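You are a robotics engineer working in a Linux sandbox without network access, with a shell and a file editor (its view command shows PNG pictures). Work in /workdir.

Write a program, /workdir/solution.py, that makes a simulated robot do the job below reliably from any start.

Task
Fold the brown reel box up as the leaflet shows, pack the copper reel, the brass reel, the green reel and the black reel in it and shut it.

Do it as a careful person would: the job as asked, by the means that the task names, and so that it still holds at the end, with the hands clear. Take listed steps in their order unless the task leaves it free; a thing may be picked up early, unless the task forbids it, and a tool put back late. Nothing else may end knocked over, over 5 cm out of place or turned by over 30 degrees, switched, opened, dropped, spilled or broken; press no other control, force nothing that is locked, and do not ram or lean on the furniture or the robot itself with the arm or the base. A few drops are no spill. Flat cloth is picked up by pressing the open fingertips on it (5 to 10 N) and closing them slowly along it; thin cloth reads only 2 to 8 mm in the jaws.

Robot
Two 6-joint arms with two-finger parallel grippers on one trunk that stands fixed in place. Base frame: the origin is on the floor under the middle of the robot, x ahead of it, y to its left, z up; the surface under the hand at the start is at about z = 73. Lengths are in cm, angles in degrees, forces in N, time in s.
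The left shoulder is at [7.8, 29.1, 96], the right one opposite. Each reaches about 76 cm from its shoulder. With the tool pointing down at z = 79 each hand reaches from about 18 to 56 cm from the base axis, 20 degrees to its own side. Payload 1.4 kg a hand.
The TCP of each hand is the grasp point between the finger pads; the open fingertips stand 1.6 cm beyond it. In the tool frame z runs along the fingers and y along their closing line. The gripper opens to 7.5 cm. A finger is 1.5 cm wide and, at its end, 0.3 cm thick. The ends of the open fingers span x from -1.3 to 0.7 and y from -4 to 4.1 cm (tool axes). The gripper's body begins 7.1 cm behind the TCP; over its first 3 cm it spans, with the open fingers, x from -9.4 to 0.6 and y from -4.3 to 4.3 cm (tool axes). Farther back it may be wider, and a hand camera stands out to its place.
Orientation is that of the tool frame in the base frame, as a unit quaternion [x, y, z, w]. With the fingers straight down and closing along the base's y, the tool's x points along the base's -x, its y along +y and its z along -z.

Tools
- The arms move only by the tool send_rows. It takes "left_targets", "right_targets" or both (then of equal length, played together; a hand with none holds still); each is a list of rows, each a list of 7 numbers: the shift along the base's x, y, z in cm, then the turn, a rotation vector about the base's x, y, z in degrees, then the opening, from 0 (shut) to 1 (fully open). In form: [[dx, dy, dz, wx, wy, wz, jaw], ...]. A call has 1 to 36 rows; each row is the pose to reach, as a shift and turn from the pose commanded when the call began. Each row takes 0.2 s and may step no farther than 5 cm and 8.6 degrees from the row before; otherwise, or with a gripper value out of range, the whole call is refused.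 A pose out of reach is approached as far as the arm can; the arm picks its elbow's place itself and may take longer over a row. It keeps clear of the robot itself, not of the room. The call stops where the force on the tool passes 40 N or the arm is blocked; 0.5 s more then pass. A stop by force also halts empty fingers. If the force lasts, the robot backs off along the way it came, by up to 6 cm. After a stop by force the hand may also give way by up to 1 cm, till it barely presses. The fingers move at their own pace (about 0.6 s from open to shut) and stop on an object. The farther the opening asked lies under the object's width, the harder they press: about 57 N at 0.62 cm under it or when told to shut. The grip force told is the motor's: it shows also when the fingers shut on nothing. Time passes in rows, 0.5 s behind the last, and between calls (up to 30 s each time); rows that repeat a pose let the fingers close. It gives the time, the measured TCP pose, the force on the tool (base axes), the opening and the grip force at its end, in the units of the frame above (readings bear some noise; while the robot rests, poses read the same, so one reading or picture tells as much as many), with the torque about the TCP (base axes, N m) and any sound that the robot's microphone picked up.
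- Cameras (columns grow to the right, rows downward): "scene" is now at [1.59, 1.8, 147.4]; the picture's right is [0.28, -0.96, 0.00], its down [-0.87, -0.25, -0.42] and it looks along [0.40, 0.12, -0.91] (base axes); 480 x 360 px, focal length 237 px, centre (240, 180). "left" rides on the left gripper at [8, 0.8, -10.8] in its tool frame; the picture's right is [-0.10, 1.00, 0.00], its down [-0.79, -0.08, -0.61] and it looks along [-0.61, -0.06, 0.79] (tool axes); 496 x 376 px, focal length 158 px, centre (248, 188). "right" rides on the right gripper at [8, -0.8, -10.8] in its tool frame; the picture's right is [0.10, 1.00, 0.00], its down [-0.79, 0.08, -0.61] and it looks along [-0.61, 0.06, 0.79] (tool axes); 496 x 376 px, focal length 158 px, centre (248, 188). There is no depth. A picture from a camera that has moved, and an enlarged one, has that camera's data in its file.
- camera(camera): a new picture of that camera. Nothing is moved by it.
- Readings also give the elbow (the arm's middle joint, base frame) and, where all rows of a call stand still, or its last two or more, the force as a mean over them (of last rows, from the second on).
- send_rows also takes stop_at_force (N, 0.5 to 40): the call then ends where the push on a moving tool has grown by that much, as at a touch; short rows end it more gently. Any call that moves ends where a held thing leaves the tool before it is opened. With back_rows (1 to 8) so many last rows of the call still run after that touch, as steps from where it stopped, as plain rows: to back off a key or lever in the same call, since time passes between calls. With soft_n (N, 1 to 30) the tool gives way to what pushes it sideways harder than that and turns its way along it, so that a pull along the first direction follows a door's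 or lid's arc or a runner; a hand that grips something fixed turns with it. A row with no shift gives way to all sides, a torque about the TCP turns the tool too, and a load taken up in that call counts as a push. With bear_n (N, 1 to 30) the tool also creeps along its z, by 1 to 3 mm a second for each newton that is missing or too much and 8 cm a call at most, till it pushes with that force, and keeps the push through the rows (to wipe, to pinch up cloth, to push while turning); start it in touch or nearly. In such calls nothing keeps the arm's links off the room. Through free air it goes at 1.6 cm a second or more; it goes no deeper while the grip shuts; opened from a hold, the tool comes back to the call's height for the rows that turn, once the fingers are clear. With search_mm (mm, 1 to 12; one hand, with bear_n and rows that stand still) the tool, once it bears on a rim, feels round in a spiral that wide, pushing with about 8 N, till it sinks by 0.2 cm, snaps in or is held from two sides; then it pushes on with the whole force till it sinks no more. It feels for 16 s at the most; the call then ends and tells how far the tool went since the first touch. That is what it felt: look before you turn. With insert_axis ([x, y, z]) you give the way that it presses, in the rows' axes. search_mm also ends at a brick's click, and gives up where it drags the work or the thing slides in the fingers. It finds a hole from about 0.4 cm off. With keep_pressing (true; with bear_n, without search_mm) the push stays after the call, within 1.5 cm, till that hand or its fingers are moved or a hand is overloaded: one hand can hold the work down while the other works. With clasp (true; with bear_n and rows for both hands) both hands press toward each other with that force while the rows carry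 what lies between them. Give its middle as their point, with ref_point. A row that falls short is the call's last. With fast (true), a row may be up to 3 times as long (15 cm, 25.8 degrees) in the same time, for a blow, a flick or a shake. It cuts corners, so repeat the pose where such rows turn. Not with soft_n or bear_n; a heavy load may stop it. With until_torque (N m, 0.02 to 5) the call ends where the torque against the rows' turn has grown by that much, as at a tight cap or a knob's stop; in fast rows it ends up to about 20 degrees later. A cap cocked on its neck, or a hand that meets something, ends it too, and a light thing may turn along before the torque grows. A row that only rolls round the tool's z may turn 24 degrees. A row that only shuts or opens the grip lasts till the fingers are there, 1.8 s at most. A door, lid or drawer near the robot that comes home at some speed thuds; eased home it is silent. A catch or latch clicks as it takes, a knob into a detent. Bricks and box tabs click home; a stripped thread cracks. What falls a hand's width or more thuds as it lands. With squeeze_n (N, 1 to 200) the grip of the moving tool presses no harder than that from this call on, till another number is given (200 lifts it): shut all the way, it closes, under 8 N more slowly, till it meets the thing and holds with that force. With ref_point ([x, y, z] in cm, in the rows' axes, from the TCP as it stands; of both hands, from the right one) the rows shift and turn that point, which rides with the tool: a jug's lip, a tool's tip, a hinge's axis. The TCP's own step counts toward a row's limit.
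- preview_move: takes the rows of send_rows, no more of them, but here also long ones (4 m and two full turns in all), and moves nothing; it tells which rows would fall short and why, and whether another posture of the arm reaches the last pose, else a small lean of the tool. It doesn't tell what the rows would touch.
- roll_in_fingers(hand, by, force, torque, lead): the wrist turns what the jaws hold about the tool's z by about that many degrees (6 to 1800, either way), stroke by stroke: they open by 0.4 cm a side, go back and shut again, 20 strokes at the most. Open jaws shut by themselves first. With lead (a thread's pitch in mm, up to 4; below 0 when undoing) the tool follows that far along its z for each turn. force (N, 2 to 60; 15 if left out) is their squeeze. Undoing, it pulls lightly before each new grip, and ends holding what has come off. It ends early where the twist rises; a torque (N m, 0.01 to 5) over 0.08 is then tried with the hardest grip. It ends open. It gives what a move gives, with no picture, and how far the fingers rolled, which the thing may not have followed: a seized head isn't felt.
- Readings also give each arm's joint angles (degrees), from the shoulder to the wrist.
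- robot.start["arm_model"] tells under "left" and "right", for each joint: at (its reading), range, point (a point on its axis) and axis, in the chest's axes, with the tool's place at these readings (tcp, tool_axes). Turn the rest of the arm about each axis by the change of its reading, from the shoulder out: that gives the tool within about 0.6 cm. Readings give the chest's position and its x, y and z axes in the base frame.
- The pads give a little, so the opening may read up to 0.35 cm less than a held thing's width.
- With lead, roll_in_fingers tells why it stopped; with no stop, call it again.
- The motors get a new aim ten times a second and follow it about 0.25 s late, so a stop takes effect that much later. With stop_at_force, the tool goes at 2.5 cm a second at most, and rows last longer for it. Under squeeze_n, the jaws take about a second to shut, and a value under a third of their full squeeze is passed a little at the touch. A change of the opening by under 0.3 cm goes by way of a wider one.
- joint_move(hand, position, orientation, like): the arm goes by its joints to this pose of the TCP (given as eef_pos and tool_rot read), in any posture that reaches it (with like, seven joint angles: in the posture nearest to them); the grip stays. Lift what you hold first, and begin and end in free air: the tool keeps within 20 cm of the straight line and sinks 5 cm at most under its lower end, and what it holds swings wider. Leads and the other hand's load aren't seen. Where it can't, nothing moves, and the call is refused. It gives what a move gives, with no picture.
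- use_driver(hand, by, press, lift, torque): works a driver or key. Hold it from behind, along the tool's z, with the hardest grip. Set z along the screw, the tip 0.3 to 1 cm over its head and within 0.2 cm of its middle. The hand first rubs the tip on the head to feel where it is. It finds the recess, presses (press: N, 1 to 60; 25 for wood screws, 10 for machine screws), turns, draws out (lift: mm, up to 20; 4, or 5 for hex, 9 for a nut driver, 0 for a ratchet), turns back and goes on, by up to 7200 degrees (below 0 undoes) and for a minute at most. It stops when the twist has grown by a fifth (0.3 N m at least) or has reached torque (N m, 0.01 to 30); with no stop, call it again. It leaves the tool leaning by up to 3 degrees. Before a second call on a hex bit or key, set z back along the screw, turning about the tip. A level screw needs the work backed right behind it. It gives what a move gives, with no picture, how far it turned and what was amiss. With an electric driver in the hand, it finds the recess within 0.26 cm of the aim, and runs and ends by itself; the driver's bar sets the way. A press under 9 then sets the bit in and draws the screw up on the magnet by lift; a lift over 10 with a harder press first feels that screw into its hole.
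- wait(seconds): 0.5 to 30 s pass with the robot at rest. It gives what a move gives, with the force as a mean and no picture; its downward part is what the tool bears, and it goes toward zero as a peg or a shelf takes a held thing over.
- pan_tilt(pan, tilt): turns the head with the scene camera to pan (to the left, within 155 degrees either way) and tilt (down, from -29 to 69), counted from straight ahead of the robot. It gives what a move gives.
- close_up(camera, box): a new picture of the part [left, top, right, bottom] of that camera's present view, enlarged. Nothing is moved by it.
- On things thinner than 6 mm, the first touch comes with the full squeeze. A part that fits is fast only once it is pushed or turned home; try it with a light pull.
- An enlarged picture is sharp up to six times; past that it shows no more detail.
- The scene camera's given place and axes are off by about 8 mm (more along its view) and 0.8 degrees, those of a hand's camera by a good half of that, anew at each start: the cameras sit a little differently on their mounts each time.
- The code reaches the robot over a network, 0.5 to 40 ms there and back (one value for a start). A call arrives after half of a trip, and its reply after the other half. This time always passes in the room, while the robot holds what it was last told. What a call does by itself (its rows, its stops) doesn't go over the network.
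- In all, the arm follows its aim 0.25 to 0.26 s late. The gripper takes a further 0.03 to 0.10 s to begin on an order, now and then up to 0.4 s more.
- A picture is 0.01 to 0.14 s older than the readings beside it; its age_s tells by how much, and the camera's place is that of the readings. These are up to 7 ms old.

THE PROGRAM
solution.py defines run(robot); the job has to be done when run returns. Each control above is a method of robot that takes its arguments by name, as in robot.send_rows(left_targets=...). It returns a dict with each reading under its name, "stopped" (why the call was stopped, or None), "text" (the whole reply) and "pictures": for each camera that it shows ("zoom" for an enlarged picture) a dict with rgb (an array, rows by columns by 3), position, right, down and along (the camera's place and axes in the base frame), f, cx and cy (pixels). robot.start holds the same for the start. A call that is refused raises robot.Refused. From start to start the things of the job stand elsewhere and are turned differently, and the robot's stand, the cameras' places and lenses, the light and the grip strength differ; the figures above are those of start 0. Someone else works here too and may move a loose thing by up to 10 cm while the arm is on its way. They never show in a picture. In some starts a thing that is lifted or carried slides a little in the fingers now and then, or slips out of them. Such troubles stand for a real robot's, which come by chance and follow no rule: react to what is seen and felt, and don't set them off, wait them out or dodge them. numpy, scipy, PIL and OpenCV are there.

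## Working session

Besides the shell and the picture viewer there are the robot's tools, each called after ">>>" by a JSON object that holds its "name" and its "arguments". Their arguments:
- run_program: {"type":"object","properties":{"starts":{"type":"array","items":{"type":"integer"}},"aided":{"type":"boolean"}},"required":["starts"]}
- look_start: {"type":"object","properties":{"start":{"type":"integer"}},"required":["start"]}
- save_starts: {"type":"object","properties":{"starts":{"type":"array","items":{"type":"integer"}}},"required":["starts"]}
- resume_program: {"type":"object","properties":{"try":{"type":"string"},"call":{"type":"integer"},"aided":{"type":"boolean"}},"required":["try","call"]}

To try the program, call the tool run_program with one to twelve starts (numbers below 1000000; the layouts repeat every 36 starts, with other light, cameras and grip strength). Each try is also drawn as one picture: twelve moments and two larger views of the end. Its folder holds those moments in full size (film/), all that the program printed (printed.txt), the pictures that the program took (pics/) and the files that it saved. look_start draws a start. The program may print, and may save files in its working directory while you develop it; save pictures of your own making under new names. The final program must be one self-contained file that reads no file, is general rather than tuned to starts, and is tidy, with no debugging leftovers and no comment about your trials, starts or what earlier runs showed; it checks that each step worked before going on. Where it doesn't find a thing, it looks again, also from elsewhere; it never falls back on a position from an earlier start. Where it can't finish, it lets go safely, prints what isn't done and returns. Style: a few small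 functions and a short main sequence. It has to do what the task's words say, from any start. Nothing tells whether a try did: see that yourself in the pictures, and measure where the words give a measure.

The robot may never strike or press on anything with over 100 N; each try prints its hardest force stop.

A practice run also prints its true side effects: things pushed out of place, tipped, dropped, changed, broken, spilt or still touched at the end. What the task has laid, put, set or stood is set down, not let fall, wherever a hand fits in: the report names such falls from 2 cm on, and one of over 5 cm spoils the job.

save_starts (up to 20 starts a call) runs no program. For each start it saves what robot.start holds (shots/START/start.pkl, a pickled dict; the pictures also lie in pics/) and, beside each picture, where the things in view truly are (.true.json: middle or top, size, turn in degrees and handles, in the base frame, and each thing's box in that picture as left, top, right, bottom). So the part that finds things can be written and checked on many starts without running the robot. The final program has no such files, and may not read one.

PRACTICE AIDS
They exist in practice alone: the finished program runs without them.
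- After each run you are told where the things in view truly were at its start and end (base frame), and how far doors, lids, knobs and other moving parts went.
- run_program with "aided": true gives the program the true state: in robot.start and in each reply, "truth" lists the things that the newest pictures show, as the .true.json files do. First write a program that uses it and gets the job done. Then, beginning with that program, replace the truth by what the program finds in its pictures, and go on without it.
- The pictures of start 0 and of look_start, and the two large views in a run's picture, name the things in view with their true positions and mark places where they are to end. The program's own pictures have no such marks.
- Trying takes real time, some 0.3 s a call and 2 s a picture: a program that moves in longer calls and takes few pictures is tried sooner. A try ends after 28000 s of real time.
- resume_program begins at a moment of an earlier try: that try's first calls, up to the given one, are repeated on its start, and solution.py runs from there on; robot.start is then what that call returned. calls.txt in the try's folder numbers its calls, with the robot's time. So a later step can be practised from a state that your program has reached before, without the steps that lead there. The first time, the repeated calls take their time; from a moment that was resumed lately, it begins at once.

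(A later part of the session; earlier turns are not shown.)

>>> {"name": "run_program", "arguments": {"starts": [2003,4518,7731,12046,28457,53210,90871,146302,333719,468025,702944,881357]}}

```text
start 2003: the program ran to its end; ended at 473 s after 248 calls; force stops 0; side effects: none; picture: runs/107_start2003/film.png
truly, at the start (base frame, cm): brown reel box middle [43.2, -3.9, 73.1], turned -76.0 degrees; copper reel middle [45.8, -30.4, 74.0], turned -130.0 degrees; brown reel box inside top [43.4, -3.9, 73.3], turned -76.0 degrees; brass reel middle [45.1, 20.3, 74.0], turned -52.0 degrees; green reel middle [57.2, -31.0, 74.0], turned -23.0 degrees; black reel middle [30.9, 22.1, 74.0], turned 6.0 degrees; brown reel box inner wall middle [28.7, -7.5, 73.1], turned to -0.0 degrees (shut 90.0, open 0.0); brown reel box wall top middle [31.5, -6.8, 73.1], turned to -0.0 degrees (shut 90.0, open 0.0); brown reel box right front ear middle [37.1, -17.5, 73.1], turned to -0.0 degrees (shut 90.0, open 0.0); brown reel box front wall middle [34.3, -6.1, 73.1], turned to -0.0 degrees (shut 90.0, open 0.0); brown reel box right side middle [46.0, -15.3, 73.1], turned to 0.0 degrees (shut 90.0, open 0.0); brown reel box left front ear middle [31.4, 5.2, 73.1], turned to -0.0 degrees (shut 90.0, open 0.0); brown reel box left side middle [40.4, 7.4, 73.1], turned to 0.0 degrees (shut 90.0, open 0.0); brown reel box right back ear middle [54.9, -13.1, 73.1], turned to 0.0 degrees (shut 90.0, open 0.0); brown reel box back wall middle [52.2, -1.7, 73.1], turned to -0.0 degrees (shut 90.0, open 0.0); brown reel box left back ear middle [49.3, 9.6, 73.1], turned to 0.0 degrees (shut 90.0, open 0.0)
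truly, at the end (base frame, cm): brown reel box middle [36.7, -2.1, 73.1], turned 8.0 degrees; copper reel middle [41.5, -3.2, 74.3], turned -32.0 degrees; black reel middle [35.4, -4.1, 74.3], turned 134.0 degrees; wire guide middle [43.5, -62.5, 74.8], turned -90.0 degrees; clamp bar middle [36.5, -67.0, 73.6], turned 0.0 degrees; wire guide middle [43.5, -68.0, 74.8], turned -90.0 degrees; steel thumb nut middle [36.5, -75.5, 73.7], turned -90.0 degrees; axle pin middle [44.4, -74.5, 76.3], turned -90.0 degrees; axle pin middle [48.2, -74.5, 76.3], turned -90.0 degrees; slide block middle [58.0, -38.5, 73.8], turned 0.0 degrees; axle pin middle [52.0, -74.5, 76.3], turned -90.0 degrees; pin rack middle [52.0, -74.5, 74.3], turned -90.0 degrees; grooved roller middle [43.0, -82.5, 73.7], turned -90.0 degrees; grooved roller middle [51.6, -82.5, 73.7], turned -90.0 degrees; brown reel box wall top middle [37.6, -8.4, 78.3], turned to 84.8 degrees (shut 90.0, open 0.0)
truly, parts that move: brown reel box inner wall turns from 90 (shut) to 0 (open) degrees: -0 at the start, -0 to 110.2 on the way, 94.4 at the end; brown reel box wall top turns from 90 (shut) to 0 (open) degrees: -0 at the start, -0 to 90.7 on the way, 84.8 at the end; brown reel box right front ear turns from 90 (shut) to 0 (open) degrees: -0 at the start, -8.6 to 141.5 on the way, 89.6 at the end; brown reel box front wall turns from 90 (shut) to 0 (open) degrees: -0 at the start, -0 to 90.3 on the way, 89.5 at the end; brown reel box right side turns from 90 (shut) to 0 (open) degrees: 0 at the start, 0 to 138.8 on the way, 89 at the end; brown reel box left front ear turns from 90 (shut) to 0 (open) degrees: -0 at the start, -18.8 to 142.8 on the way, 89.6 at the end; brown reel box left side turns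 from 90 (shut) to 0 (open) degrees: 0 at the start, -0.1 to 143.1 on the way, 89.1 at the end; brown reel box right back ear turns from 90 (shut) to 0 (open) degrees: 0 at the start, -8.6 to 151.7 on the way, 89.6 at the end
The box is folded, packed and shut.

start 4518: the program ran to its end; ended at 519 s after 272 calls; force stops 0; side effects: none; picture: runs/107_start4518/film.png
truly, at the start (base frame, cm): brown reel box middle [46.5, -13.1, 73.1], turned -95.0 degrees; copper reel middle [58.7, -30.1, 74.0], turned -158.0 degrees; brown reel box inside top [46.7, -13.2, 73.3], turned -95.0 degrees; brass reel middle [66.3, 11.6, 74.0], turned -110.0 degrees; green reel middle [31.8, -37.1, 74.0], turned 86.0 degrees; black reel middle [46.5, 11.7, 74.0], turned 93.0 degrees; brown reel box right front ear middle [36.2, -23.9, 73.1], turned to -0.0 degrees (shut 90.0, open 0.0); brown reel box wall top middle [34.5, -12.0, 73.1], turned to -0.0 degrees (shut 90.0, open 0.0); brown reel box inner wall middle [31.6, -11.7, 73.1], turned to -0.0 degrees (shut 90.0, open 0.0); brown reel box front wall middle [37.3, -12.3, 73.1], turned to -0.0 degrees (shut 90.0, open 0.0); brown reel box right side middle [45.4, -24.8, 73.1], turned to 0.0 degrees (shut 90.0, open 0.0); brown reel box right back ear middle [54.5, -25.7, 73.1], turned to 0.0 degrees (shut 90.0, open 0.0); brown reel box left front ear middle [38.4, -0.6, 73.1], turned to -0.0 degrees (shut 90.0, open 0.0); brown reel box back wall middle [55.7, -14.0, 73.1], turned to -0.0 degrees (shut 90.0, open 0.0); brown reel box left side middle [47.6, -1.5, 73.1], turned to 0.0 degrees (shut 90.0, open 0.0); brown reel box right lid wing middle [63.7, -25.4, 73.1], turned to 0.0 degrees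 (shut 90.0, open 0.0)
truly, at the end (base frame, cm): brown reel box middle [35.7, -1.6, 73.1], turned 7.0 degrees; brown reel box inside top [35.7, -1.4, 73.3], turned 7.0 degrees; brass reel middle [31.0, 0.7, 74.3], turned 0.0 degrees; green reel middle [37.0, 1.2, 74.3], turned -178.0 degrees; black reel middle [34.5, -3.5, 74.3], turned -170.0 degrees; wire guide middle [43.5, -72.5, 74.8], turned -90.0 degrees; clamp bar middle [36.5, -77.0, 73.6], turned 0.0 degrees; slide block middle [58.0, -48.5, 73.8], turned 0.0 degrees; wire guide middle [43.5, -78.0, 74.8], turned -90.0 degrees; steel thumb nut middle [36.5, -85.5, 73.7], turned -90.0 degrees; axle pin middle [44.4, -84.5, 76.3], turned -90.0 degrees; axle pin middle [48.2, -84.5, 76.3], turned -90.0 degrees; axle pin middle [52.0, -84.5, 76.3], turned -90.0 degrees
truly, parts that move: brown reel box right front ear turns from 90 (shut) to 0 (open) degrees: -0 at the start, -16.6 to 141 on the way, 89.6 at the end; brown reel box wall top turns from 90 (shut) to 0 (open) degrees: -0 at the start, -0 to 89 on the way, 82.7 at the end; brown reel box inner wall turns from 90 (shut) to 0 (open) degrees: -0 at the start, -0 to 122.5 on the way, 96.5 at the end; brown reel box front wall turns from 90 (shut) to 0 (open) degrees: -0 at the start, -0 to 90.6 on the way, 89.5 at the end; brown reel box right side turns from 90 (shut) to 0 (open) degrees: 0 at the start, 0 to 142.2 on the way, 89.1 at the end; brown reel box right back ear turns from 90 (shut) to 0 (open) degrees: 0 at the start, -16.5 to 152.4 on the way, 90.7 at the end; brown reel box left front ear turns from 90 (shut) to 0 (open) degrees: -0 at the start, -25.8 to 142.4 on the way, 89.6 at the end; brown reel box back wall turns from 90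 (shut) to 0 (open) degrees: -0 at the start, -4.1 to 90.5 on the way, 88.6 at the end
The box is folded, packed and shut.

start 7731: the program ran to its end; ended at 489 s after 255 calls; force stops 0; side effects: none; picture: runs/107_start7731/film.png
truly, at the start (base frame, cm): brown reel box middle [45.5, 3.1, 73.1], turned -110.0 degrees; copper reel middle [47.8, -22.2, 74.0], turned 141.0 degrees; brown reel box inside top [45.6, 3.0, 73.3], turned -110.0 degrees; brass reel middle [31.2, 23.9, 74.0], turned 109.0 degrees; green reel middle [28.3, -17.6, 74.0], turned -129.0 degrees; black reel middle [55.5, 26.1, 74.0], turned -120.0 degrees; brown reel box right front ear middle [32.7, -4.7, 73.1], turned to -0.0 degrees (shut 90.0, open 0.0); brown reel box right side middle [41.4, -7.9, 73.1], turned to 0.0 degrees (shut 90.0, open 0.0); brown reel box front wall middle [36.8, 6.3, 73.1], turned to -0.0 degrees (shut 90.0, open 0.0); brown reel box wall top middle [34.1, 7.3, 73.1], turned to -0.0 degrees (shut 90.0, open 0.0); brown reel box inner wall middle [31.4, 8.2, 73.1], turned to -0.0 degrees (shut 90.0, open 0.0); brown reel box right back ear middle [50.0, -11.1, 73.1], turned to 0.0 degrees (shut 90.0, open 0.0); brown reel box back wall middle [54.1, -0.1, 73.1], turned to -0.0 degrees (shut 90.0, open 0.0); brown reel box left front ear middle [40.9, 17.2, 73.1], turned to -0.0 degrees (shut 90.0, open 0.0); brown reel box right lid wing middle [58.9, -13.2, 73.1], turned to 0.0 degrees (shut 90.0, open 0.0); brown reel box left side middle [49.5, 14.1, 73.1], turned to 0.0 degrees (shut 90.0, open 0.0)
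truly, at the end (base frame, cm): brown reel box middle [35.8, -2.6, 73.1], turned 8.0 degrees; black reel middle [34.6, -4.4, 74.3], turned -21.0 degrees; wire guide middle [38.5, -57.5, 74.8], turned -90.0 degrees; clamp bar middle [31.5, -62.0, 73.6], turned 0.0 degrees; wire guide middle [38.5, -63.0, 74.8], turned -90.0 degrees; axle pin middle [39.4, -69.5, 76.3], turned -90.0 degrees; steel thumb nut middle [31.5, -70.5, 73.7], turned -90.0 degrees; axle pin middle [43.2, -69.5, 76.3], turned -90.0 degrees; axle pin middle [47.0, -69.5, 76.3], turned -90.0 degrees; pin rack middle [47.0, -69.5, 74.3], turned -90.0 degrees; grooved roller middle [38.0, -77.5, 73.7], turned -90.0 degrees; slide block middle [53.0, -33.5, 73.8], turned 0.0 degrees; grooved roller middle [46.6, -77.5, 73.7], turned -90.0 degrees; grooved roller middle [42.3, -84.1, 73.7], turned -90.0 degrees; grooved roller middle [55.2, -77.5, 73.7], turned -90.0 degrees; brown reel box wall top middle [36.6, -8.9, 78.3], turned to 85.2 degrees (shut 90.0, open 0.0)
truly, parts that move: brown reel box right front ear turns from 90 (shut) to 0 (open) degrees: -0 at the start, -24.2 to 141.1 on the way, 89.6 at the end; brown reel box right side turns from 90 (shut) to 0 (open) degrees: 0 at the start, -0.1 to 145 on the way, 89.1 at the end; brown reel box front wall turns from 90 (shut) to 0 (open) degrees: -0 at the start, -0 to 90.3 on the way, 89.4 at the end; brown reel box wall top turns from 90 (shut) to 0 (open) degrees: -0 at the start, -0 to 90.1 on the way, 85.2 at the end; brown reel box inner wall turns from 90 (shut) to 0 (open) degrees: -0 at the start, -0 to 108.6 on the way, 94 at the end; brown reel box right back ear turns from 90 (shut) to 0 (open) degrees: 0 at the start, -24.1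 to 152.8 on the way, 89.4 at the end; brown reel box back wall turns from 90 (shut) to 0 (open) degrees: -0 at the start, -5.1 to 90.5 on the way, 87.4 at the end; brown reel box left front ear turns from 90 (shut) to 0 (open) degrees: -0 at the start, -16.8 to 141.8 on the way, 89.6 at the end
The box is folded, packed and shut.

start 12046: the program ran to its end; ended at 501 s after 257 calls; force stops 0; side effects: none; picture: runs/107_start12046/film.png
truly, at the start (base frame, cm): brown reel box middle [40.1, -4.3, 73.1], turned -109.0 degrees; copper reel middle [41.1, -25.7, 74.0], turned 144.0 degrees; brown reel box inside top [40.3, -4.3, 73.3], turned -109.0 degrees; brass reel middle [50.7, 23.5, 74.0], turned -136.0 degrees; green reel middle [60.3, -24.7, 74.0], turned -160.0 degrees; black reel middle [37.0, 17.5, 74.0], turned -72.0 degrees; brown reel box right side middle [36.3, -15.3, 73.1], turned to 0.0 degrees (shut 90.0, open 0.0); brown reel box right front ear middle [27.5, -12.3, 73.1], turned to -0.0 degrees (shut 90.0, open 0.0); brown reel box right back ear middle [45.0, -18.3, 73.1], turned to 0.0 degrees (shut 90.0, open 0.0); brown reel box front wall middle [31.4, -1.3, 73.1], turned to -0.0 degrees (shut 90.0, open 0.0); brown reel box back wall middle [48.8, -7.3, 73.1], turned to -0.0 degrees (shut 90.0, open 0.0); brown reel box right lid wing middle [53.9, -20.2, 73.1], turned to 0.0 degrees (shut 90.0, open 0.0); brown reel box wall top middle [28.6, -0.3, 73.1], turned to -0.0 degrees (shut 90.0, open 0.0); brown reel box inner wall middle [25.9, 0.6, 73.1], turned to -0.0 degrees (shut 90.0, open 0.0); brown reel box lid middle [57.0, -10.1, 73.1], turned to -0.0 degrees (shut 90.0, open 0.0); slide block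 middle [53.0, -38.5, 73.8], turned 0.0 degrees
truly, at the end (base frame, cm): brown reel box middle [35.7, -1.4, 73.1], turned 7.0 degrees; copper reel middle [40.4, -3.1, 74.3], turned -119.0 degrees; brass reel middle [30.5, 1.1, 74.3], turned -40.0 degrees; green reel middle [36.5, 1.8, 74.3], turned -61.0 degrees; black reel middle [34.3, -3.5, 74.3], turned 25.0 degrees; wire guide middle [38.5, -62.5, 74.8], turned -90.0 degrees; clamp bar middle [31.5, -67.0, 73.6], turned 0.0 degrees; wire guide middle [38.5, -68.0, 74.8], turned -90.0 degrees; axle pin middle [39.4, -74.5, 76.3], turned -90.0 degrees; steel thumb nut middle [31.5, -75.5, 73.7], turned -90.0 degrees; slide block middle [53.0, -38.5, 73.8], turned 0.0 degrees; axle pin middle [43.2, -74.5, 76.3], turned -90.0 degrees; axle pin middle [47.0, -74.5, 76.3], turned -90.0 degrees; pin rack middle [47.0, -74.5, 74.3], turned -90.0 degrees; axle pin middle [50.8, -74.5, 76.3], turned -90.0 degrees; grooved roller middle [38.0, -82.5, 73.7], turned -90.0 degrees
truly, parts that move: brown reel box right side turns from 90 (shut) to 0 (open) degrees: 0 at the start, 0 to 147.2 on the way, 89.7 at the end; brown reel box right front ear turns from 90 (shut) to 0 (open) degrees: -0 at the start, -29.2 to 137.1 on the way, 89.6 at the end; brown reel box right back ear turns from 90 (shut) to 0 (open) degrees: 0 at the start, -29.1 to 152.8 on the way, 89.5 at the end; brown reel box front wall turns from 90 (shut) to 0 (open) degrees: -0 at the start, -0 to 90.4 on the way, 89.5 at the end; brown reel box back wall turns from 90 (shut) to 0 (open) degrees: -0 at the start, -6 to 90.5 on the way, 87.7 at the end; brown reel box right lid wing turns from 90 (shut) to 0 (open) degrees: 0 at the start,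 0 to 172 on the way, 97.3 at the end; brown reel box wall top turns from 90 (shut) to 0 (open) degrees: -0 at the start, -0 to 90.1 on the way, 85.4 at the end; brown reel box inner wall turns from 90 (shut) to 0 (open) degrees: -0 at the start, -0 to 110.4 on the way, 93.9 at the end
The box is folded, packed and shut.

start 28457: the program ran to its end; ended at 473 s after 242 calls; force stops 0; side effects: none; picture: runs/107_start28457/film.png
truly, at the start (base frame, cm): brown reel box middle [43.4, 1.1, 73.1], turned -73.0 degrees; copper reel middle [37.8, -28.1, 74.0], turned 142.0 degrees; brown reel box inside top [43.5, 1.2, 73.3], turned -73.0 degrees; brass reel middle [30.9, 26.4, 74.0], turned 105.0 degrees; green reel middle [60.7, -19.7, 74.0], turned 101.0 degrees; black reel middle [40.0, 22.5, 74.0], turned 173.0 degrees; brown reel box left front ear middle [31.2, 9.7, 73.1], turned to -0.0 degrees (shut 90.0, open 0.0); brown reel box left side middle [40.0, 12.3, 73.1], turned to 0.0 degrees (shut 90.0, open 0.0); brown reel box front wall middle [34.5, -1.6, 73.1], turned to -0.0 degrees (shut 90.0, open 0.0); brown reel box wall top middle [31.8, -2.4, 73.1], turned to -0.0 degrees (shut 90.0, open 0.0); brown reel box inner wall middle [29.1, -3.2, 73.1], turned to -0.0 degrees (shut 90.0, open 0.0); brown reel box left back ear middle [48.8, 14.9, 73.1], turned to 0.0 degrees (shut 90.0, open 0.0); wire guide middle [38.5, -57.5, 74.8], turned -90.0 degrees; clamp bar middle [31.5, -62.0, 73.6], turned 0.0 degrees; brown reel box back wall middle [52.2, 3.8, 73.1], turned to -0.0 degrees (shut 90.0, open 0.0); wire guide middle [38.5, -63.0, 74.8], turned -90.0 degrees
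truly, at the end (base frame, cm): brown reel box middle [35.8, -1.4, 73.1], turned 7.0 degrees; copper reel middle [40.7, -2.9, 74.3], turned -121.0 degrees; brown reel box inside top [35.8, -1.3, 73.3], turned 7.0 degrees; brass reel middle [30.9, 0.5, 74.3], turned -128.0 degrees; green reel middle [37.0, 1.9, 74.3], turned -161.0 degrees; black reel middle [34.5, -3.4, 74.3], turned -90.0 degrees; wire guide middle [38.5, -57.5, 74.8], turned -90.0 degrees; clamp bar middle [31.5, -62.0, 73.6], turned 0.0 degrees; wire guide middle [38.5, -63.0, 74.8], turned -90.0 degrees; axle pin middle [39.4, -69.5, 76.3], turned -90.0 degrees; steel thumb nut middle [31.5, -70.5, 73.7], turned -90.0 degrees; axle pin middle [43.2, -69.5, 76.3], turned -90.0 degrees; axle pin middle [47.0, -69.5, 76.3], turned -90.0 degrees; pin rack middle [47.0, -69.5, 74.3], turned -90.0 degrees; axle pin middle [50.8, -69.5, 76.3], turned -90.0 degrees; grooved roller middle [38.0, -77.5, 73.7], turned -90.0 degrees
truly, parts that move: brown reel box left front ear turns from 90 (shut) to 0 (open) degrees: -0 at the start, -18.3 to 141.2 on the way, 89.6 at the end; brown reel box left side turns from 90 (shut) to 0 (open) degrees: 0 at the start, 0 to 142.9 on the way, 89 at the end; brown reel box front wall turns from 90 (shut) to 0 (open) degrees: -0 at the start, -0 to 90.4 on the way, 89.5 at the end; brown reel box wall top turns from 90 (shut) to 0 (open) degrees: -0 at the start, -0 to 90.3 on the way, 84.4 at the end; brown reel box inner wall turns from 90 (shut) to 0 (open) degrees: -0 at the start, -0 to 110.6 on the way, 94.8 at the end; brown reel box left back ear turns from 90 (shut) to 0 (open) degrees: 0 at the start, -18.3 to 152.5 on the way, 89.5 at the end; brown reel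 box back wall turns from 90 (shut) to 0 (open) degrees: -0 at the start, -4 to 90.5 on the way, 88.8 at the end; brown reel box right front ear turns from 90 (shut) to 0 (open) degrees: -0 at the start, -10.5 to 137.4 on the way, 89.6 at the end
The box is folded, packed and shut.

start 53210: the program ran to its end; ended at 499 s after 262 calls; force stops 0; side effects: none; picture: runs/107_start53210/film.png
truly, at the start (base frame, cm): brown reel box middle [40.5, -13.8, 73.1], turned -62.0 degrees; copper reel middle [37.1, -37.6, 74.0], turned 97.0 degrees; brown reel box inside top [40.6, -13.7, 73.3], turned -62.0 degrees; brass reel middle [40.4, 14.5, 74.0], turned 12.0 degrees; green reel middle [48.2, -37.4, 74.0], turned -89.0 degrees; black reel middle [29.8, 12.8, 74.0], turned -148.0 degrees; brown reel box left side middle [35.0, -3.5, 73.1], turned to 0.0 degrees (shut 90.0, open 0.0); brown reel box left front ear middle [26.8, -7.8, 73.1], turned to -0.0 degrees (shut 90.0, open 0.0); brown reel box left back ear middle [43.1, 0.8, 73.1], turned to 0.0 degrees (shut 90.0, open 0.0); brown reel box wall top middle [29.8, -19.5, 73.1], turned to -0.0 degrees (shut 90.0, open 0.0); brown reel box front wall middle [32.3, -18.2, 73.1], turned to -0.0 degrees (shut 90.0, open 0.0); brown reel box inner wall middle [27.3, -20.9, 73.1], turned to -0.0 degrees (shut 90.0, open 0.0); brown reel box right front ear middle [37.8, -28.5, 73.1], turned to -0.0 degrees (shut 90.0, open 0.0); brown reel box right side middle [46.0, -24.2, 73.1], turned to 0.0 degrees (shut 90.0, open 0.0); brown reel box left lid wing middle [51.6, 4.1, 73.1], turned to 0.0 degrees (shut 90.0, open 0.0); brown reel box back wall middle [48.6, -9.5, 73.1], turned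 to -0.0 degrees (shut 90.0, open 0.0)
truly, at the end (base frame, cm): brown reel box middle [35.8, -2.3, 73.1], turned 8.0 degrees; copper reel middle [40.6, -3.6, 74.3], turned -164.0 degrees; brown reel box inside top [35.8, -2.1, 73.3], turned 8.0 degrees; brass reel middle [31.0, -0.1, 74.3], turned 116.0 degrees; green reel middle [36.9, 0.9, 74.3], turned 8.0 degrees; black reel middle [34.5, -4.7, 74.3], turned -4.0 degrees; slide block middle [48.0, -48.5, 73.8], turned 0.0 degrees; wire guide middle [33.5, -72.5, 74.8], turned -90.0 degrees; clamp bar middle [26.5, -77.0, 73.6], turned 0.0 degrees; wire guide middle [33.5, -78.0, 74.8], turned -90.0 degrees; axle pin middle [34.4, -84.5, 76.3], turned -90.0 degrees; axle pin middle [38.2, -84.5, 76.3], turned -90.0 degrees; steel thumb nut middle [26.5, -85.5, 73.7], turned -90.0 degrees; axle pin middle [42.0, -84.5, 76.3], turned -90.0 degrees; pin rack middle [42.0, -84.5, 74.3], turned -90.0 degrees; axle pin middle [45.8, -84.5, 76.3], turned -90.0 degrees
truly, parts that move: brown reel box left side turns from 90 (shut) to 0 (open) degrees: 0 at the start, -0.1 to 143.7 on the way, 89.5 at the end; brown reel box left front ear turns from 90 (shut) to 0 (open) degrees: -0 at the start, -20.4 to 140.2 on the way, 89.6 at the end; brown reel box left back ear turns from 90 (shut) to 0 (open) degrees: 0 at the start, -20.4 to 152.1 on the way, 89.5 at the end; brown reel box wall top turns from 90 (shut) to 0 (open) degrees: -0 at the start, -0 to 90.7 on the way, 85.7 at the end; brown reel box front wall turns from 90 (shut) to 0 (open) degrees: -0 at the start, -0 to 90.3 on the way, 89.5 at the end; brown reel box inner wall turns from 90 (shut) to 0 (open) degrees: -0 at the start, -0 to 110.5 on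 the way, 93.6 at the end; brown reel box right front ear turns from 90 (shut) to 0 (open) degrees: -0 at the start, -11.6 to 137.8 on the way, 89.6 at the end; brown reel box right side turns from 90 (shut) to 0 (open) degrees: 0 at the start, 0 to 140.2 on the way, 89.1 at the end
The box is folded, packed and shut.

start 90871: the program ran to its end; ended at 487 s after 256 calls; force stops 0; side effects: none; picture: runs/107_start90871/film.png
truly, at the start (base frame, cm): brown reel box middle [40.2, 7.2, 73.1], turned -76.0 degrees; copper reel middle [34.0, -17.1, 74.0], turned 7.0 degrees; brown reel box inside top [40.3, 7.3, 73.3], turned -76.0 degrees; brass reel middle [40.9, 24.7, 74.0], turned -98.0 degrees; green reel middle [48.8, -22.4, 74.0], turned -128.0 degrees; black reel middle [28.9, 24.5, 74.0], turned -35.0 degrees; brown reel box left front ear middle [28.3, 16.2, 73.1], turned to -0.0 degrees (shut 90.0, open 0.0); brown reel box left side middle [37.3, 18.6, 73.1], turned to 0.0 degrees (shut 90.0, open 0.0); brown reel box front wall middle [31.2, 4.9, 73.1], turned to -0.0 degrees (shut 90.0, open 0.0); brown reel box wall top middle [28.4, 4.2, 73.1], turned to -0.0 degrees (shut 90.0, open 0.0); brown reel box inner wall middle [25.7, 3.5, 73.1], turned to -0.0 degrees (shut 90.0, open 0.0); brown reel box right front ear middle [34.1, -6.4, 73.1], turned to -0.0 degrees (shut 90.0, open 0.0); brown reel box left back ear middle [46.1, 20.8, 73.1], turned to 0.0 degrees (shut 90.0, open 0.0); brown reel box back wall middle [49.1, 9.5, 73.1], turned to -0.0 degrees (shut 90.0, open 0.0); brown reel box right side middle [43.1, -4.1, 73.1], turned to 0.0 degrees (shut 90.0, open 0.0); brown reel box left lid wing middle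 [55.2, 22.0, 73.1], turned to 0.0 degrees (shut 90.0, open 0.0)
truly, at the end (base frame, cm): green reel middle [36.7, 1.1, 74.3], turned -30.0 degrees; black reel middle [34.3, -4.2, 74.3], turned 108.0 degrees; wire guide middle [38.5, -57.5, 74.8], turned -90.0 degrees; clamp bar middle [31.5, -62.0, 73.6], turned 0.0 degrees; wire guide middle [38.5, -63.0, 74.8], turned -90.0 degrees; axle pin middle [39.4, -69.5, 76.3], turned -90.0 degrees; steel thumb nut middle [31.5, -70.5, 73.7], turned -90.0 degrees; axle pin middle [43.2, -69.5, 76.3], turned -90.0 degrees; axle pin middle [47.0, -69.5, 76.3], turned -90.0 degrees; pin rack middle [47.0, -69.5, 74.3], turned -90.0 degrees; grooved roller middle [38.0, -77.5, 73.7], turned -90.0 degrees; slide block middle [53.0, -33.5, 73.8], turned 0.0 degrees; grooved roller middle [46.6, -77.5, 73.7], turned -90.0 degrees; grooved roller middle [42.3, -84.1, 73.7], turned -90.0 degrees; grooved roller middle [55.2, -77.5, 73.7], turned -90.0 degrees; grooved roller middle [50.9, -84.1, 73.7], turned -90.0 degrees
truly, parts that move: brown reel box left front ear turns from 90 (shut) to 0 (open) degrees: -0 at the start, -18.8 to 141.2 on the way, 89.6 at the end; brown reel box left side turns from 90 (shut) to 0 (open) degrees: 0 at the start, -0.1 to 143.1 on the way, 89.2 at the end; brown reel box front wall turns from 90 (shut) to 0 (open) degrees: -0 at the start, -0 to 90.3 on the way, 89.5 at the end; brown reel box wall top turns from 90 (shut) to 0 (open) degrees: -0 at the start, -0 to 91.5 on the way, 86 at the end; brown reel box inner wall turns from 90 (shut) to 0 (open) degrees: -0 at the start, -0 to 110.1 on the way, 93.3 at the end; brown reel box right front ear turns from 90 (shut) to 0 (open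) degrees: -0 at the start, -28.9 to 138.2 on the way, 89.6 at the end; brown reel box left back ear turns from 90 (shut) to 0 (open) degrees: 0 at the start, -18.7 to 149.1 on the way, 89.5 at the end; brown reel box back wall turns from 90 (shut) to 0 (open) degrees: -0 at the start, -4.9 to 90.5 on the way, 87.7 at the end
The box is folded, packed and shut.

start 146302: the program ran to its end; ended at 529 s after 285 calls; force stops 0; side effects: none; picture: runs/107_start146302/film.png
truly, at the start (base frame, cm): brown reel box middle [37.2, -2.7, 73.1], turned -63.0 degrees; copper reel middle [40.7, -28.9, 74.0], turned 32.0 degrees; brown reel box inside top [37.4, -2.6, 73.3], turned -63.0 degrees; brass reel middle [64.2, 22.7, 74.0], turned -10.0 degrees; green reel middle [50.9, -22.4, 74.0], turned -146.0 degrees; black reel middle [32.7, 19.8, 74.0], turned 28.0 degrees; brown reel box left side middle [31.8, 7.8, 73.1], turned to 0.0 degrees (shut 90.0, open 0.0); brown reel box right front ear middle [34.4, -17.3, 73.1], turned to -0.0 degrees (shut 90.0, open 0.0); brown reel box right side middle [42.6, -13.1, 73.1], turned to 0.0 degrees (shut 90.0, open 0.0); brown reel box left back ear middle [40.0, 12.0, 73.1], turned to 0.0 degrees (shut 90.0, open 0.0); brown reel box left front ear middle [23.6, 3.5, 73.1], turned to -0.0 degrees (shut 90.0, open 0.0); brown reel box front wall middle [29.0, -6.9, 73.1], turned to -0.0 degrees (shut 90.0, open 0.0); brown reel box wall top middle [26.4, -8.2, 73.1], turned to -0.0 degrees (shut 90.0, open 0.0); brown reel box inner wall middle [23.9, -9.5, 73.1], turned to -0.0 degrees (shut 90.0, open 0.0); brown reel box back wall middle [45.4, 1.6, 73.1], turned to -0.0 degrees (shut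 90.0, open 0.0); brown reel box right back ear middle [50.7, -8.8, 73.1], turned to 0.0 degrees (shut 90.0, open 0.0)
truly, at the end (base frame, cm): brown reel box middle [35.8, -1.9, 73.1], turned 8.0 degrees; copper reel middle [40.5, -3.3, 74.3], turned 129.0 degrees; brown reel box inside top [35.8, -1.8, 73.3], turned 8.0 degrees; brass reel middle [30.9, 0.3, 74.3], turned 88.0 degrees; green reel middle [36.8, 1.1, 74.3], turned -48.0 degrees; black reel middle [34.4, -4.3, 74.3], turned 125.0 degrees; wire guide middle [38.5, -62.5, 74.8], turned -90.0 degrees; clamp bar middle [31.5, -67.0, 73.6], turned 0.0 degrees; wire guide middle [38.5, -68.0, 74.8], turned -90.0 degrees; axle pin middle [39.4, -74.5, 76.3], turned -90.0 degrees; steel thumb nut middle [31.5, -75.5, 73.7], turned -90.0 degrees; slide block middle [53.0, -38.5, 73.8], turned 0.0 degrees; axle pin middle [43.2, -74.5, 76.3], turned -90.0 degrees; axle pin middle [47.0, -74.5, 76.3], turned -90.0 degrees; pin rack middle [47.0, -74.5, 74.3], turned -90.0 degrees; axle pin middle [50.8, -74.5, 76.3], turned -90.0 degrees
truly, parts that move: brown reel box left side turns from 90 (shut) to 0 (open) degrees: 0 at the start, -0.1 to 142.8 on the way, 89 at the end; brown reel box right front ear turns from 90 (shut) to 0 (open) degrees: -0 at the start, -20.6 to 141.6 on the way, 89.6 at the end; brown reel box right side turns from 90 (shut) to 0 (open) degrees: 0 at the start, 0 to 143.7 on the way, 89.1 at the end; brown reel box left back ear turns from 90 (shut) to 0 (open) degrees: 0 at the start, -18.2 to 153.1 on the way, 89.6 at the end; brown reel box left front ear turns from 90 (shut) to 0 (open) degrees: -0 at the start, -18.2 to 140.9 on the way, 89.6 at the end; brown reel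 box front wall turns from 90 (shut) to 0 (open) degrees: -0 at the start, -0 to 90.5 on the way, 89.5 at the end; brown reel box wall top turns from 90 (shut) to 0 (open) degrees: -0 at the start, -0 to 88.8 on the way, 82.1 at the end; brown reel box inner wall turns from 90 (shut) to 0 (open) degrees: -0 at the start, -0 to 121.2 on the way, 97 at the end
The box is folded, packed and shut.

start 333719: the program ran to its end; ended at 485 s after 255 calls; force stops 0; side effects: none; picture: runs/107_start333719/film.png
truly, at the start (base frame, cm): brown reel box middle [46.1, 0.5, 73.1], turned -83.0 degrees; copper reel middle [33.4, -27.1, 74.0], turned -2.0 degrees; brown reel box inside top [46.2, 0.5, 73.3], turned -83.0 degrees; brass reel middle [34.8, 26.3, 74.0], turned 115.0 degrees; green reel middle [51.2, -24.4, 74.0], turned 161.0 degrees; black reel middle [58.3, 20.0, 74.0], turned -110.0 degrees; brown reel box left front ear middle [35.4, 10.9, 73.1], turned to -0.0 degrees (shut 90.0, open 0.0); brown reel box right front ear middle [38.3, -12.3, 73.1], turned to -0.0 degrees (shut 90.0, open 0.0); brown reel box inner wall middle [31.2, -1.4, 73.1], turned to -0.0 degrees (shut 90.0, open 0.0); brown reel box wall top middle [34.0, -1.1, 73.1], turned to -0.0 degrees (shut 90.0, open 0.0); brown reel box front wall middle [36.9, -0.7, 73.1], turned to -0.0 degrees (shut 90.0, open 0.0); brown reel box left side middle [44.6, 12.1, 73.1], turned to 0.0 degrees (shut 90.0, open 0.0); brown reel box right side middle [47.5, -11.2, 73.1], turned to 0.0 degrees (shut 90.0, open 0.0); brown reel box left back ear middle [53.7, 13.2, 73.1], turned to 0.0 degrees (shut 90.0, open 0.0); brown reel box back wall middle [55.2, 1.6,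 73.1], turned to -0.0 degrees (shut 90.0, open 0.0); brown reel box right back ear middle [56.6, -10.0, 73.1], turned to 0.0 degrees (shut 90.0, open 0.0)
truly, at the end (base frame, cm): brown reel box middle [36.0, -2.4, 73.1], turned 7.0 degrees; black reel middle [34.9, -4.3, 74.3], turned -13.0 degrees; wire guide middle [43.5, -62.5, 74.8], turned -90.0 degrees; clamp bar middle [36.5, -67.0, 73.6], turned 0.0 degrees; wire guide middle [43.5, -68.0, 74.8], turned -90.0 degrees; steel thumb nut middle [36.5, -75.5, 73.7], turned -90.0 degrees; axle pin middle [44.4, -74.5, 76.3], turned -90.0 degrees; axle pin middle [48.2, -74.5, 76.3], turned -90.0 degrees; slide block middle [58.0, -38.5, 73.8], turned 0.0 degrees; axle pin middle [52.0, -74.5, 76.3], turned -90.0 degrees; pin rack middle [52.0, -74.5, 74.3], turned -90.0 degrees; grooved roller middle [43.0, -82.5, 73.7], turned -90.0 degrees; grooved roller middle [51.6, -82.5, 73.7], turned -90.0 degrees; brown reel box wall top middle [36.8, -8.7, 78.3], turned to 86.2 degrees (shut 90.0, open 0.0)
truly, parts that move: brown reel box left front ear turns from 90 (shut) to 0 (open) degrees: -0 at the start, -22.9 to 138.6 on the way, 89.6 at the end; brown reel box right front ear turns from 90 (shut) to 0 (open) degrees: -0 at the start, -19.5 to 140.4 on the way, 89.6 at the end; brown reel box inner wall turns from 90 (shut) to 0 (open) degrees: -0 at the start, -0 to 109.7 on the way, 93 at the end; brown reel box wall top turns from 90 (shut) to 0 (open) degrees: -0 at the start, -0.1 to 90.7 on the way, 86.2 at the end; brown reel box front wall turns from 90 (shut) to 0 (open) degrees: -0 at the start, -0 to 90.3 on the way, 89.4 at the end; brown reel box left side turns from 90 (shut) to 0 (open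) degrees: 0 at the start, -0.1 to 144.6 on the way, 89.7 at the end; brown reel box right side turns from 90 (shut) to 0 (open) degrees: 0 at the start, 0 to 143.3 on the way, 89.2 at the end; brown reel box left back ear turns from 90 (shut) to 0 (open) degrees: 0 at the start, -22.9 to 152.9 on the way, 89.4 at the end
The box is folded, packed and shut.

start 468025: the program ran to its end; ended at 490 s after 255 calls; force stops 0; side effects: none; picture: runs/107_start468025/film.png
truly, at the start (base frame, cm): brown reel box middle [40.7, 1.8, 73.1], turned -117.0 degrees; copper reel middle [41.2, -24.7, 74.0], turned -121.0 degrees; brown reel box inside top [40.8, 1.7, 73.3], turned -117.0 degrees; brass reel middle [32.7, 19.4, 74.0], turned 17.0 degrees; green reel middle [23.6, -29.4, 74.0], turned -75.0 degrees; black reel middle [60.2, 19.0, 74.0], turned 97.0 degrees; brown reel box wall top middle [29.9, 7.3, 73.1], turned to -0.0 degrees (shut 90.0, open 0.0); brown reel box inner wall middle [27.3, 8.5, 73.1], turned to -0.0 degrees (shut 90.0, open 0.0); brown reel box front wall middle [32.4, 6.0, 73.1], turned to -0.0 degrees (shut 90.0, open 0.0); brown reel box left front ear middle [37.7, 16.4, 73.1], turned to -0.0 degrees (shut 90.0, open 0.0); brown reel box right side middle [35.4, -8.7, 73.1], turned to 0.0 degrees (shut 90.0, open 0.0); brown reel box right front ear middle [27.1, -4.5, 73.1], turned to -0.0 degrees (shut 90.0, open 0.0); brown reel box left side middle [46.0, 12.2, 73.1], turned to 0.0 degrees (shut 90.0, open 0.0); brown reel box right back ear middle [43.6, -12.8, 73.1], turned to 0.0 degrees (shut 90.0, open 0.0); brown reel box back wall middle [48.9, -2.4, 73.1], turned to -0.0 degrees (shut 90.0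, open 0.0); brown reel box right lid wing middle [52.1, -15.9, 73.1], turned to 0.0 degrees (shut 90.0, open 0.0)
truly, at the end (base frame, cm): black reel middle [34.7, -4.0, 74.3], turned -166.0 degrees; wire guide middle [33.5, -62.5, 74.8], turned -90.0 degrees; clamp bar middle [26.5, -67.0, 73.6], turned 0.0 degrees; wire guide middle [33.5, -68.0, 74.8], turned -90.0 degrees; slide block middle [48.0, -38.5, 73.8], turned 0.0 degrees; axle pin middle [34.4, -74.5, 76.3], turned -90.0 degrees; axle pin middle [38.2, -74.5, 76.3], turned -90.0 degrees; steel thumb nut middle [26.5, -75.5, 73.7], turned -90.0 degrees; axle pin middle [42.0, -74.5, 76.3], turned -90.0 degrees; pin rack middle [42.0, -74.5, 74.3], turned -90.0 degrees; axle pin middle [45.8, -74.5, 76.3], turned -90.0 degrees; axle pin middle [49.6, -74.5, 76.3], turned -90.0 degrees; grooved roller middle [33.0, -82.5, 73.7], turned -90.0 degrees; grooved roller middle [41.6, -82.5, 73.7], turned -90.0 degrees; grooved roller middle [50.2, -82.5, 73.7], turned -90.0 degrees; grooved roller middle [37.3, -89.1, 73.7], turned -90.0 degrees
truly, parts that move: brown reel box wall top turns from 90 (shut) to 0 (open) degrees: -0 at the start, -0 to 89.5 on the way, 84 at the end; brown reel box inner wall turns from 90 (shut) to 0 (open) degrees: -0 at the start, -0 to 110.6 on the way, 95.2 at the end; brown reel box front wall turns from 90 (shut) to 0 (open) degrees: -0 at the start, -0 to 90.4 on the way, 89.5 at the end; brown reel box left front ear turns from 90 (shut) to 0 (open) degrees: -0 at the start, -17.7 to 143.7 on the way, 89.6 at the end; brown reel box right side turns from 90 (shut) to 0 (open) degrees: 0 at the start, 0 to 145.5 on the way, 89.1 at the end; brown reel box right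 front ear turns from 90 (shut) to 0 (open) degrees: -0 at the start, -25.4 to 139.3 on the way, 89.6 at the end; brown reel box left side turns from 90 (shut) to 0 (open) degrees: 0 at the start, 0 to 142.7 on the way, 90.1 at the end; brown reel box right back ear turns from 90 (shut) to 0 (open) degrees: 0 at the start, -25.3 to 152.3 on the way, 89.9 at the end
The box is folded, packed and shut.

start 702944: the program ran to its end; ended at 502 s after 268 calls; force stops 0; side effects: none; picture: runs/107_start702944/film.png
truly, at the start (base frame, cm): brown reel box middle [42.1, -5.1, 73.1], turned -81.0 degrees; copper reel middle [46.7, -31.4, 74.0], turned -85.0 degrees; brown reel box inside top [42.2, -5.1, 73.3], turned -81.0 degrees; brass reel middle [56.0, 19.5, 74.0], turned -29.0 degrees; green reel middle [67.8, -24.9, 74.0], turned 1.0 degrees; black reel middle [37.0, 13.5, 74.0], turned -6.0 degrees; brown reel box left front ear middle [31.1, 5.0, 73.1], turned to -0.0 degrees (shut 90.0, open 0.0); brown reel box left side middle [40.2, 6.4, 73.1], turned to 0.0 degrees (shut 90.0, open 0.0); brown reel box front wall middle [32.9, -6.6, 73.1], turned to -0.0 degrees (shut 90.0, open 0.0); brown reel box left back ear middle [49.3, 7.8, 73.1], turned to 0.0 degrees (shut 90.0, open 0.0); brown reel box wall top middle [30.1, -7.0, 73.1], turned to -0.0 degrees (shut 90.0, open 0.0); brown reel box inner wall middle [27.3, -7.5, 73.1], turned to -0.0 degrees (shut 90.0, open 0.0); brown reel box right front ear middle [34.7, -18.1, 73.1], turned to -0.0 degrees (shut 90.0, open 0.0); brown reel box right side middle [43.9, -16.7, 73.1], turned to 0.0 degrees (shut 90.0, open 0.0); brown reel box back wall middle [51.2, -3.7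, 73.1], turned to -0.0 degrees (shut 90.0, open 0.0); brown reel box left lid wing middle [58.4, 8.2, 73.1], turned to 0.0 degrees (shut 90.0, open 0.0)
truly, at the end (base frame, cm): brown reel box middle [35.9, -2.5, 73.1], turned 8.0 degrees; copper reel middle [40.7, -3.7, 74.3], turned 12.0 degrees; brown reel box inside top [35.9, -2.4, 73.3], turned 8.0 degrees; brass reel middle [30.9, 0.0, 74.3], turned 67.0 degrees; green reel middle [36.9, 0.5, 74.3], turned 98.0 degrees; black reel middle [34.6, -4.6, 74.3], turned 90.0 degrees; wire guide middle [38.5, -67.5, 74.8], turned -90.0 degrees; clamp bar middle [31.5, -72.0, 73.6], turned 0.0 degrees; wire guide middle [38.5, -73.0, 74.8], turned -90.0 degrees; slide block middle [53.0, -43.5, 73.8], turned 0.0 degrees; axle pin middle [39.4, -79.5, 76.3], turned -90.0 degrees; steel thumb nut middle [31.5, -80.5, 73.7], turned -90.0 degrees; axle pin middle [43.2, -79.5, 76.3], turned -90.0 degrees; axle pin middle [47.0, -79.5, 76.3], turned -90.0 degrees; pin rack middle [47.0, -79.5, 74.3], turned -90.0 degrees; axle pin middle [50.8, -79.5, 76.3], turned -90.0 degrees
truly, parts that move: brown reel box left front ear turns from 90 (shut) to 0 (open) degrees: -0 at the start, -22.3 to 141.7 on the way, 89.6 at the end; brown reel box left side turns from 90 (shut) to 0 (open) degrees: 0 at the start, -0.1 to 144.4 on the way, 90.2 at the end; brown reel box front wall turns from 90 (shut) to 0 (open) degrees: -0 at the start, -0 to 90.4 on the way, 89.4 at the end; brown reel box left back ear turns from 90 (shut) to 0 (open) degrees: 0 at the start, -22.2 to 153.5 on the way, 89.5 at the end; brown reel box wall top turns from 90 (shut) to 0 (open) degrees: -0 at the start, -0 to 90.2 on the way, 85.6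 at the end; brown reel box inner wall turns from 90 (shut) to 0 (open) degrees: -0 at the start, -0 to 110.6 on the way, 93.8 at the end; brown reel box right front ear turns from 90 (shut) to 0 (open) degrees: -0 at the start, -25.1 to 143.2 on the way, 89.6 at the end; brown reel box right side turns from 90 (shut) to 0 (open) degrees: 0 at the start, 0 to 145.4 on the way, 89.2 at the end
The box is folded, packed and shut.

start 881357: the program ran to its end; ended at 506 s after 268 calls; force stops 0; side effects: none; picture: runs/107_start881357/film.png
truly, at the start (base frame, cm): brown reel box middle [41.9, -16.9, 73.1], turned -102.0 degrees; copper reel middle [39.0, -39.4, 74.0], turned 65.0 degrees; brown reel box inside top [42.1, -17.0, 73.3], turned -102.0 degrees; brass reel middle [40.5, 11.3, 74.0], turned -147.0 degrees; green reel middle [55.1, -35.7, 74.0], turned -66.0 degrees; black reel middle [65.2, 13.7, 74.0], turned -25.0 degrees; brown reel box left front ear middle [35.3, -3.6, 73.1], turned to -0.0 degrees (shut 90.0, open 0.0); brown reel box right front ear middle [30.4, -26.5, 73.1], turned to -0.0 degrees (shut 90.0, open 0.0); brown reel box right side middle [39.5, -28.4, 73.1], turned to 0.0 degrees (shut 90.0, open 0.0); brown reel box left side middle [44.3, -5.5, 73.1], turned to 0.0 degrees (shut 90.0, open 0.0); brown reel box front wall middle [32.9, -15.0, 73.1], turned to -0.0 degrees (shut 90.0, open 0.0); brown reel box wall top middle [30.0, -14.4, 73.1], turned to -0.0 degrees (shut 90.0, open 0.0); brown reel box inner wall middle [27.3, -13.8, 73.1], turned to -0.0 degrees (shut 90.0, open 0.0); brown reel box right back ear middle [48.5, -30.3, 73.1], turned to 0.0 degrees (shut 90.0, open 0.0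); brown reel box left back ear middle [53.3, -7.4, 73.1], turned to 0.0 degrees (shut 90.0, open 0.0); brown reel box back wall middle [50.9, -18.8, 73.1], turned to -0.0 degrees (shut 90.0, open 0.0)
truly, at the end (base frame, cm): brown reel box middle [36.1, -2.6, 73.1], turned 8.0 degrees; black reel middle [35.0, -4.3, 74.3], turned 72.0 degrees; wire guide middle [38.5, -72.5, 74.8], turned -90.0 degrees; slide block middle [53.0, -48.5, 73.8], turned 0.0 degrees; clamp bar middle [31.5, -77.0, 73.6], turned 0.0 degrees; wire guide middle [38.5, -78.0, 74.8], turned -90.0 degrees; axle pin middle [39.4, -84.5, 76.3], turned -90.0 degrees; steel thumb nut middle [31.5, -85.5, 73.7], turned -90.0 degrees; axle pin middle [43.2, -84.5, 76.3], turned -90.0 degrees; axle pin middle [47.0, -84.5, 76.3], turned -90.0 degrees; pin rack middle [47.0, -84.5, 74.3], turned -90.0 degrees; axle pin middle [50.8, -84.5, 76.3], turned -90.0 degrees; brown reel box wall top middle [37.0, -8.9, 78.3], turned to 85.0 degrees (shut 90.0, open 0.0); brown reel box front wall middle [37.1, -9.2, 75.7], turned to 89.4 degrees (shut 90.0, open 0.0)
truly, parts that move: brown reel box left front ear turns from 90 (shut) to 0 (open) degrees: -0 at the start, -15.8 to 142.9 on the way, 89.6 at the end; brown reel box right front ear turns from 90 (shut) to 0 (open) degrees: -0 at the start, -24.6 to 139.7 on the way, 89.6 at the end; brown reel box right side turns from 90 (shut) to 0 (open) degrees: 0 at the start, 0 to 145.2 on the way, 89.1 at the end; brown reel box left side turns from 90 (shut) to 0 (open) degrees: 0 at the start, -0.1 to 142 on the way, 89.5 at the end; brown reel box front wall turns from 90 (shut) to 0 (open) degrees: -0 at the start, -0 to 90.3 on the way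, 89.4 at the end; brown reel box wall top turns from 90 (shut) to 0 (open) degrees: -0 at the start, -0 to 90 on the way, 85 at the end; brown reel box inner wall turns from 90 (shut) to 0 (open) degrees: -0 at the start, -0 to 109.8 on the way, 94.2 at the end; brown reel box right back ear turns from 90 (shut) to 0 (open) degrees: 0 at the start, -24.5 to 151 on the way, 89.4 at the end
The box is folded, packed and shut.
```

```bash
cd /workdir && cp solution.py /tmp/solution_107.py; python3 tools/ends.py 107; ls runs/107_start2003; cat tools/ends.py; cat runs/107_start*/printed.txt
```

```text
calls.txt
film
film.png
pics
printed.txt
solution.py
# ends.py RUN : last zoom picture of each start -> pics/m.png
import sys,glob
from PIL import Image,ImageDraw
D=sorted(glob.glob('/workdir/runs/%03d_*'%int(sys.argv[1])));W,H,C=400,300,4
M=Image.new('RGB',(W*C,H*-(-len(D)//C)))
for i,d in enumerate(D):
    im=Image.open(sorted(glob.glob(d+'/pics/*zoom.png'))[-1]).convert('RGB').resize((W,H));ImageDraw.Draw(im).text((4,4),d[18:],fill='yellow');M.paste(im,(i%C*W,i//C*H))
M.save('/workdir/pics/m.png')
The box is folded, packed and shut.
The box is folded, packed and shut.
The box is folded, packed and shut.
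The box is folded, packed and shut.
The box is folded, packed and shut.
The box is folded, packed and shut.
The box is folded, packed and shut.
The box is folded, packed and shut.
The box is folded, packed and shut.
The box is folded, packed and shut.
The box is folded, packed and shut.
The box is folded, packed and shut.
```

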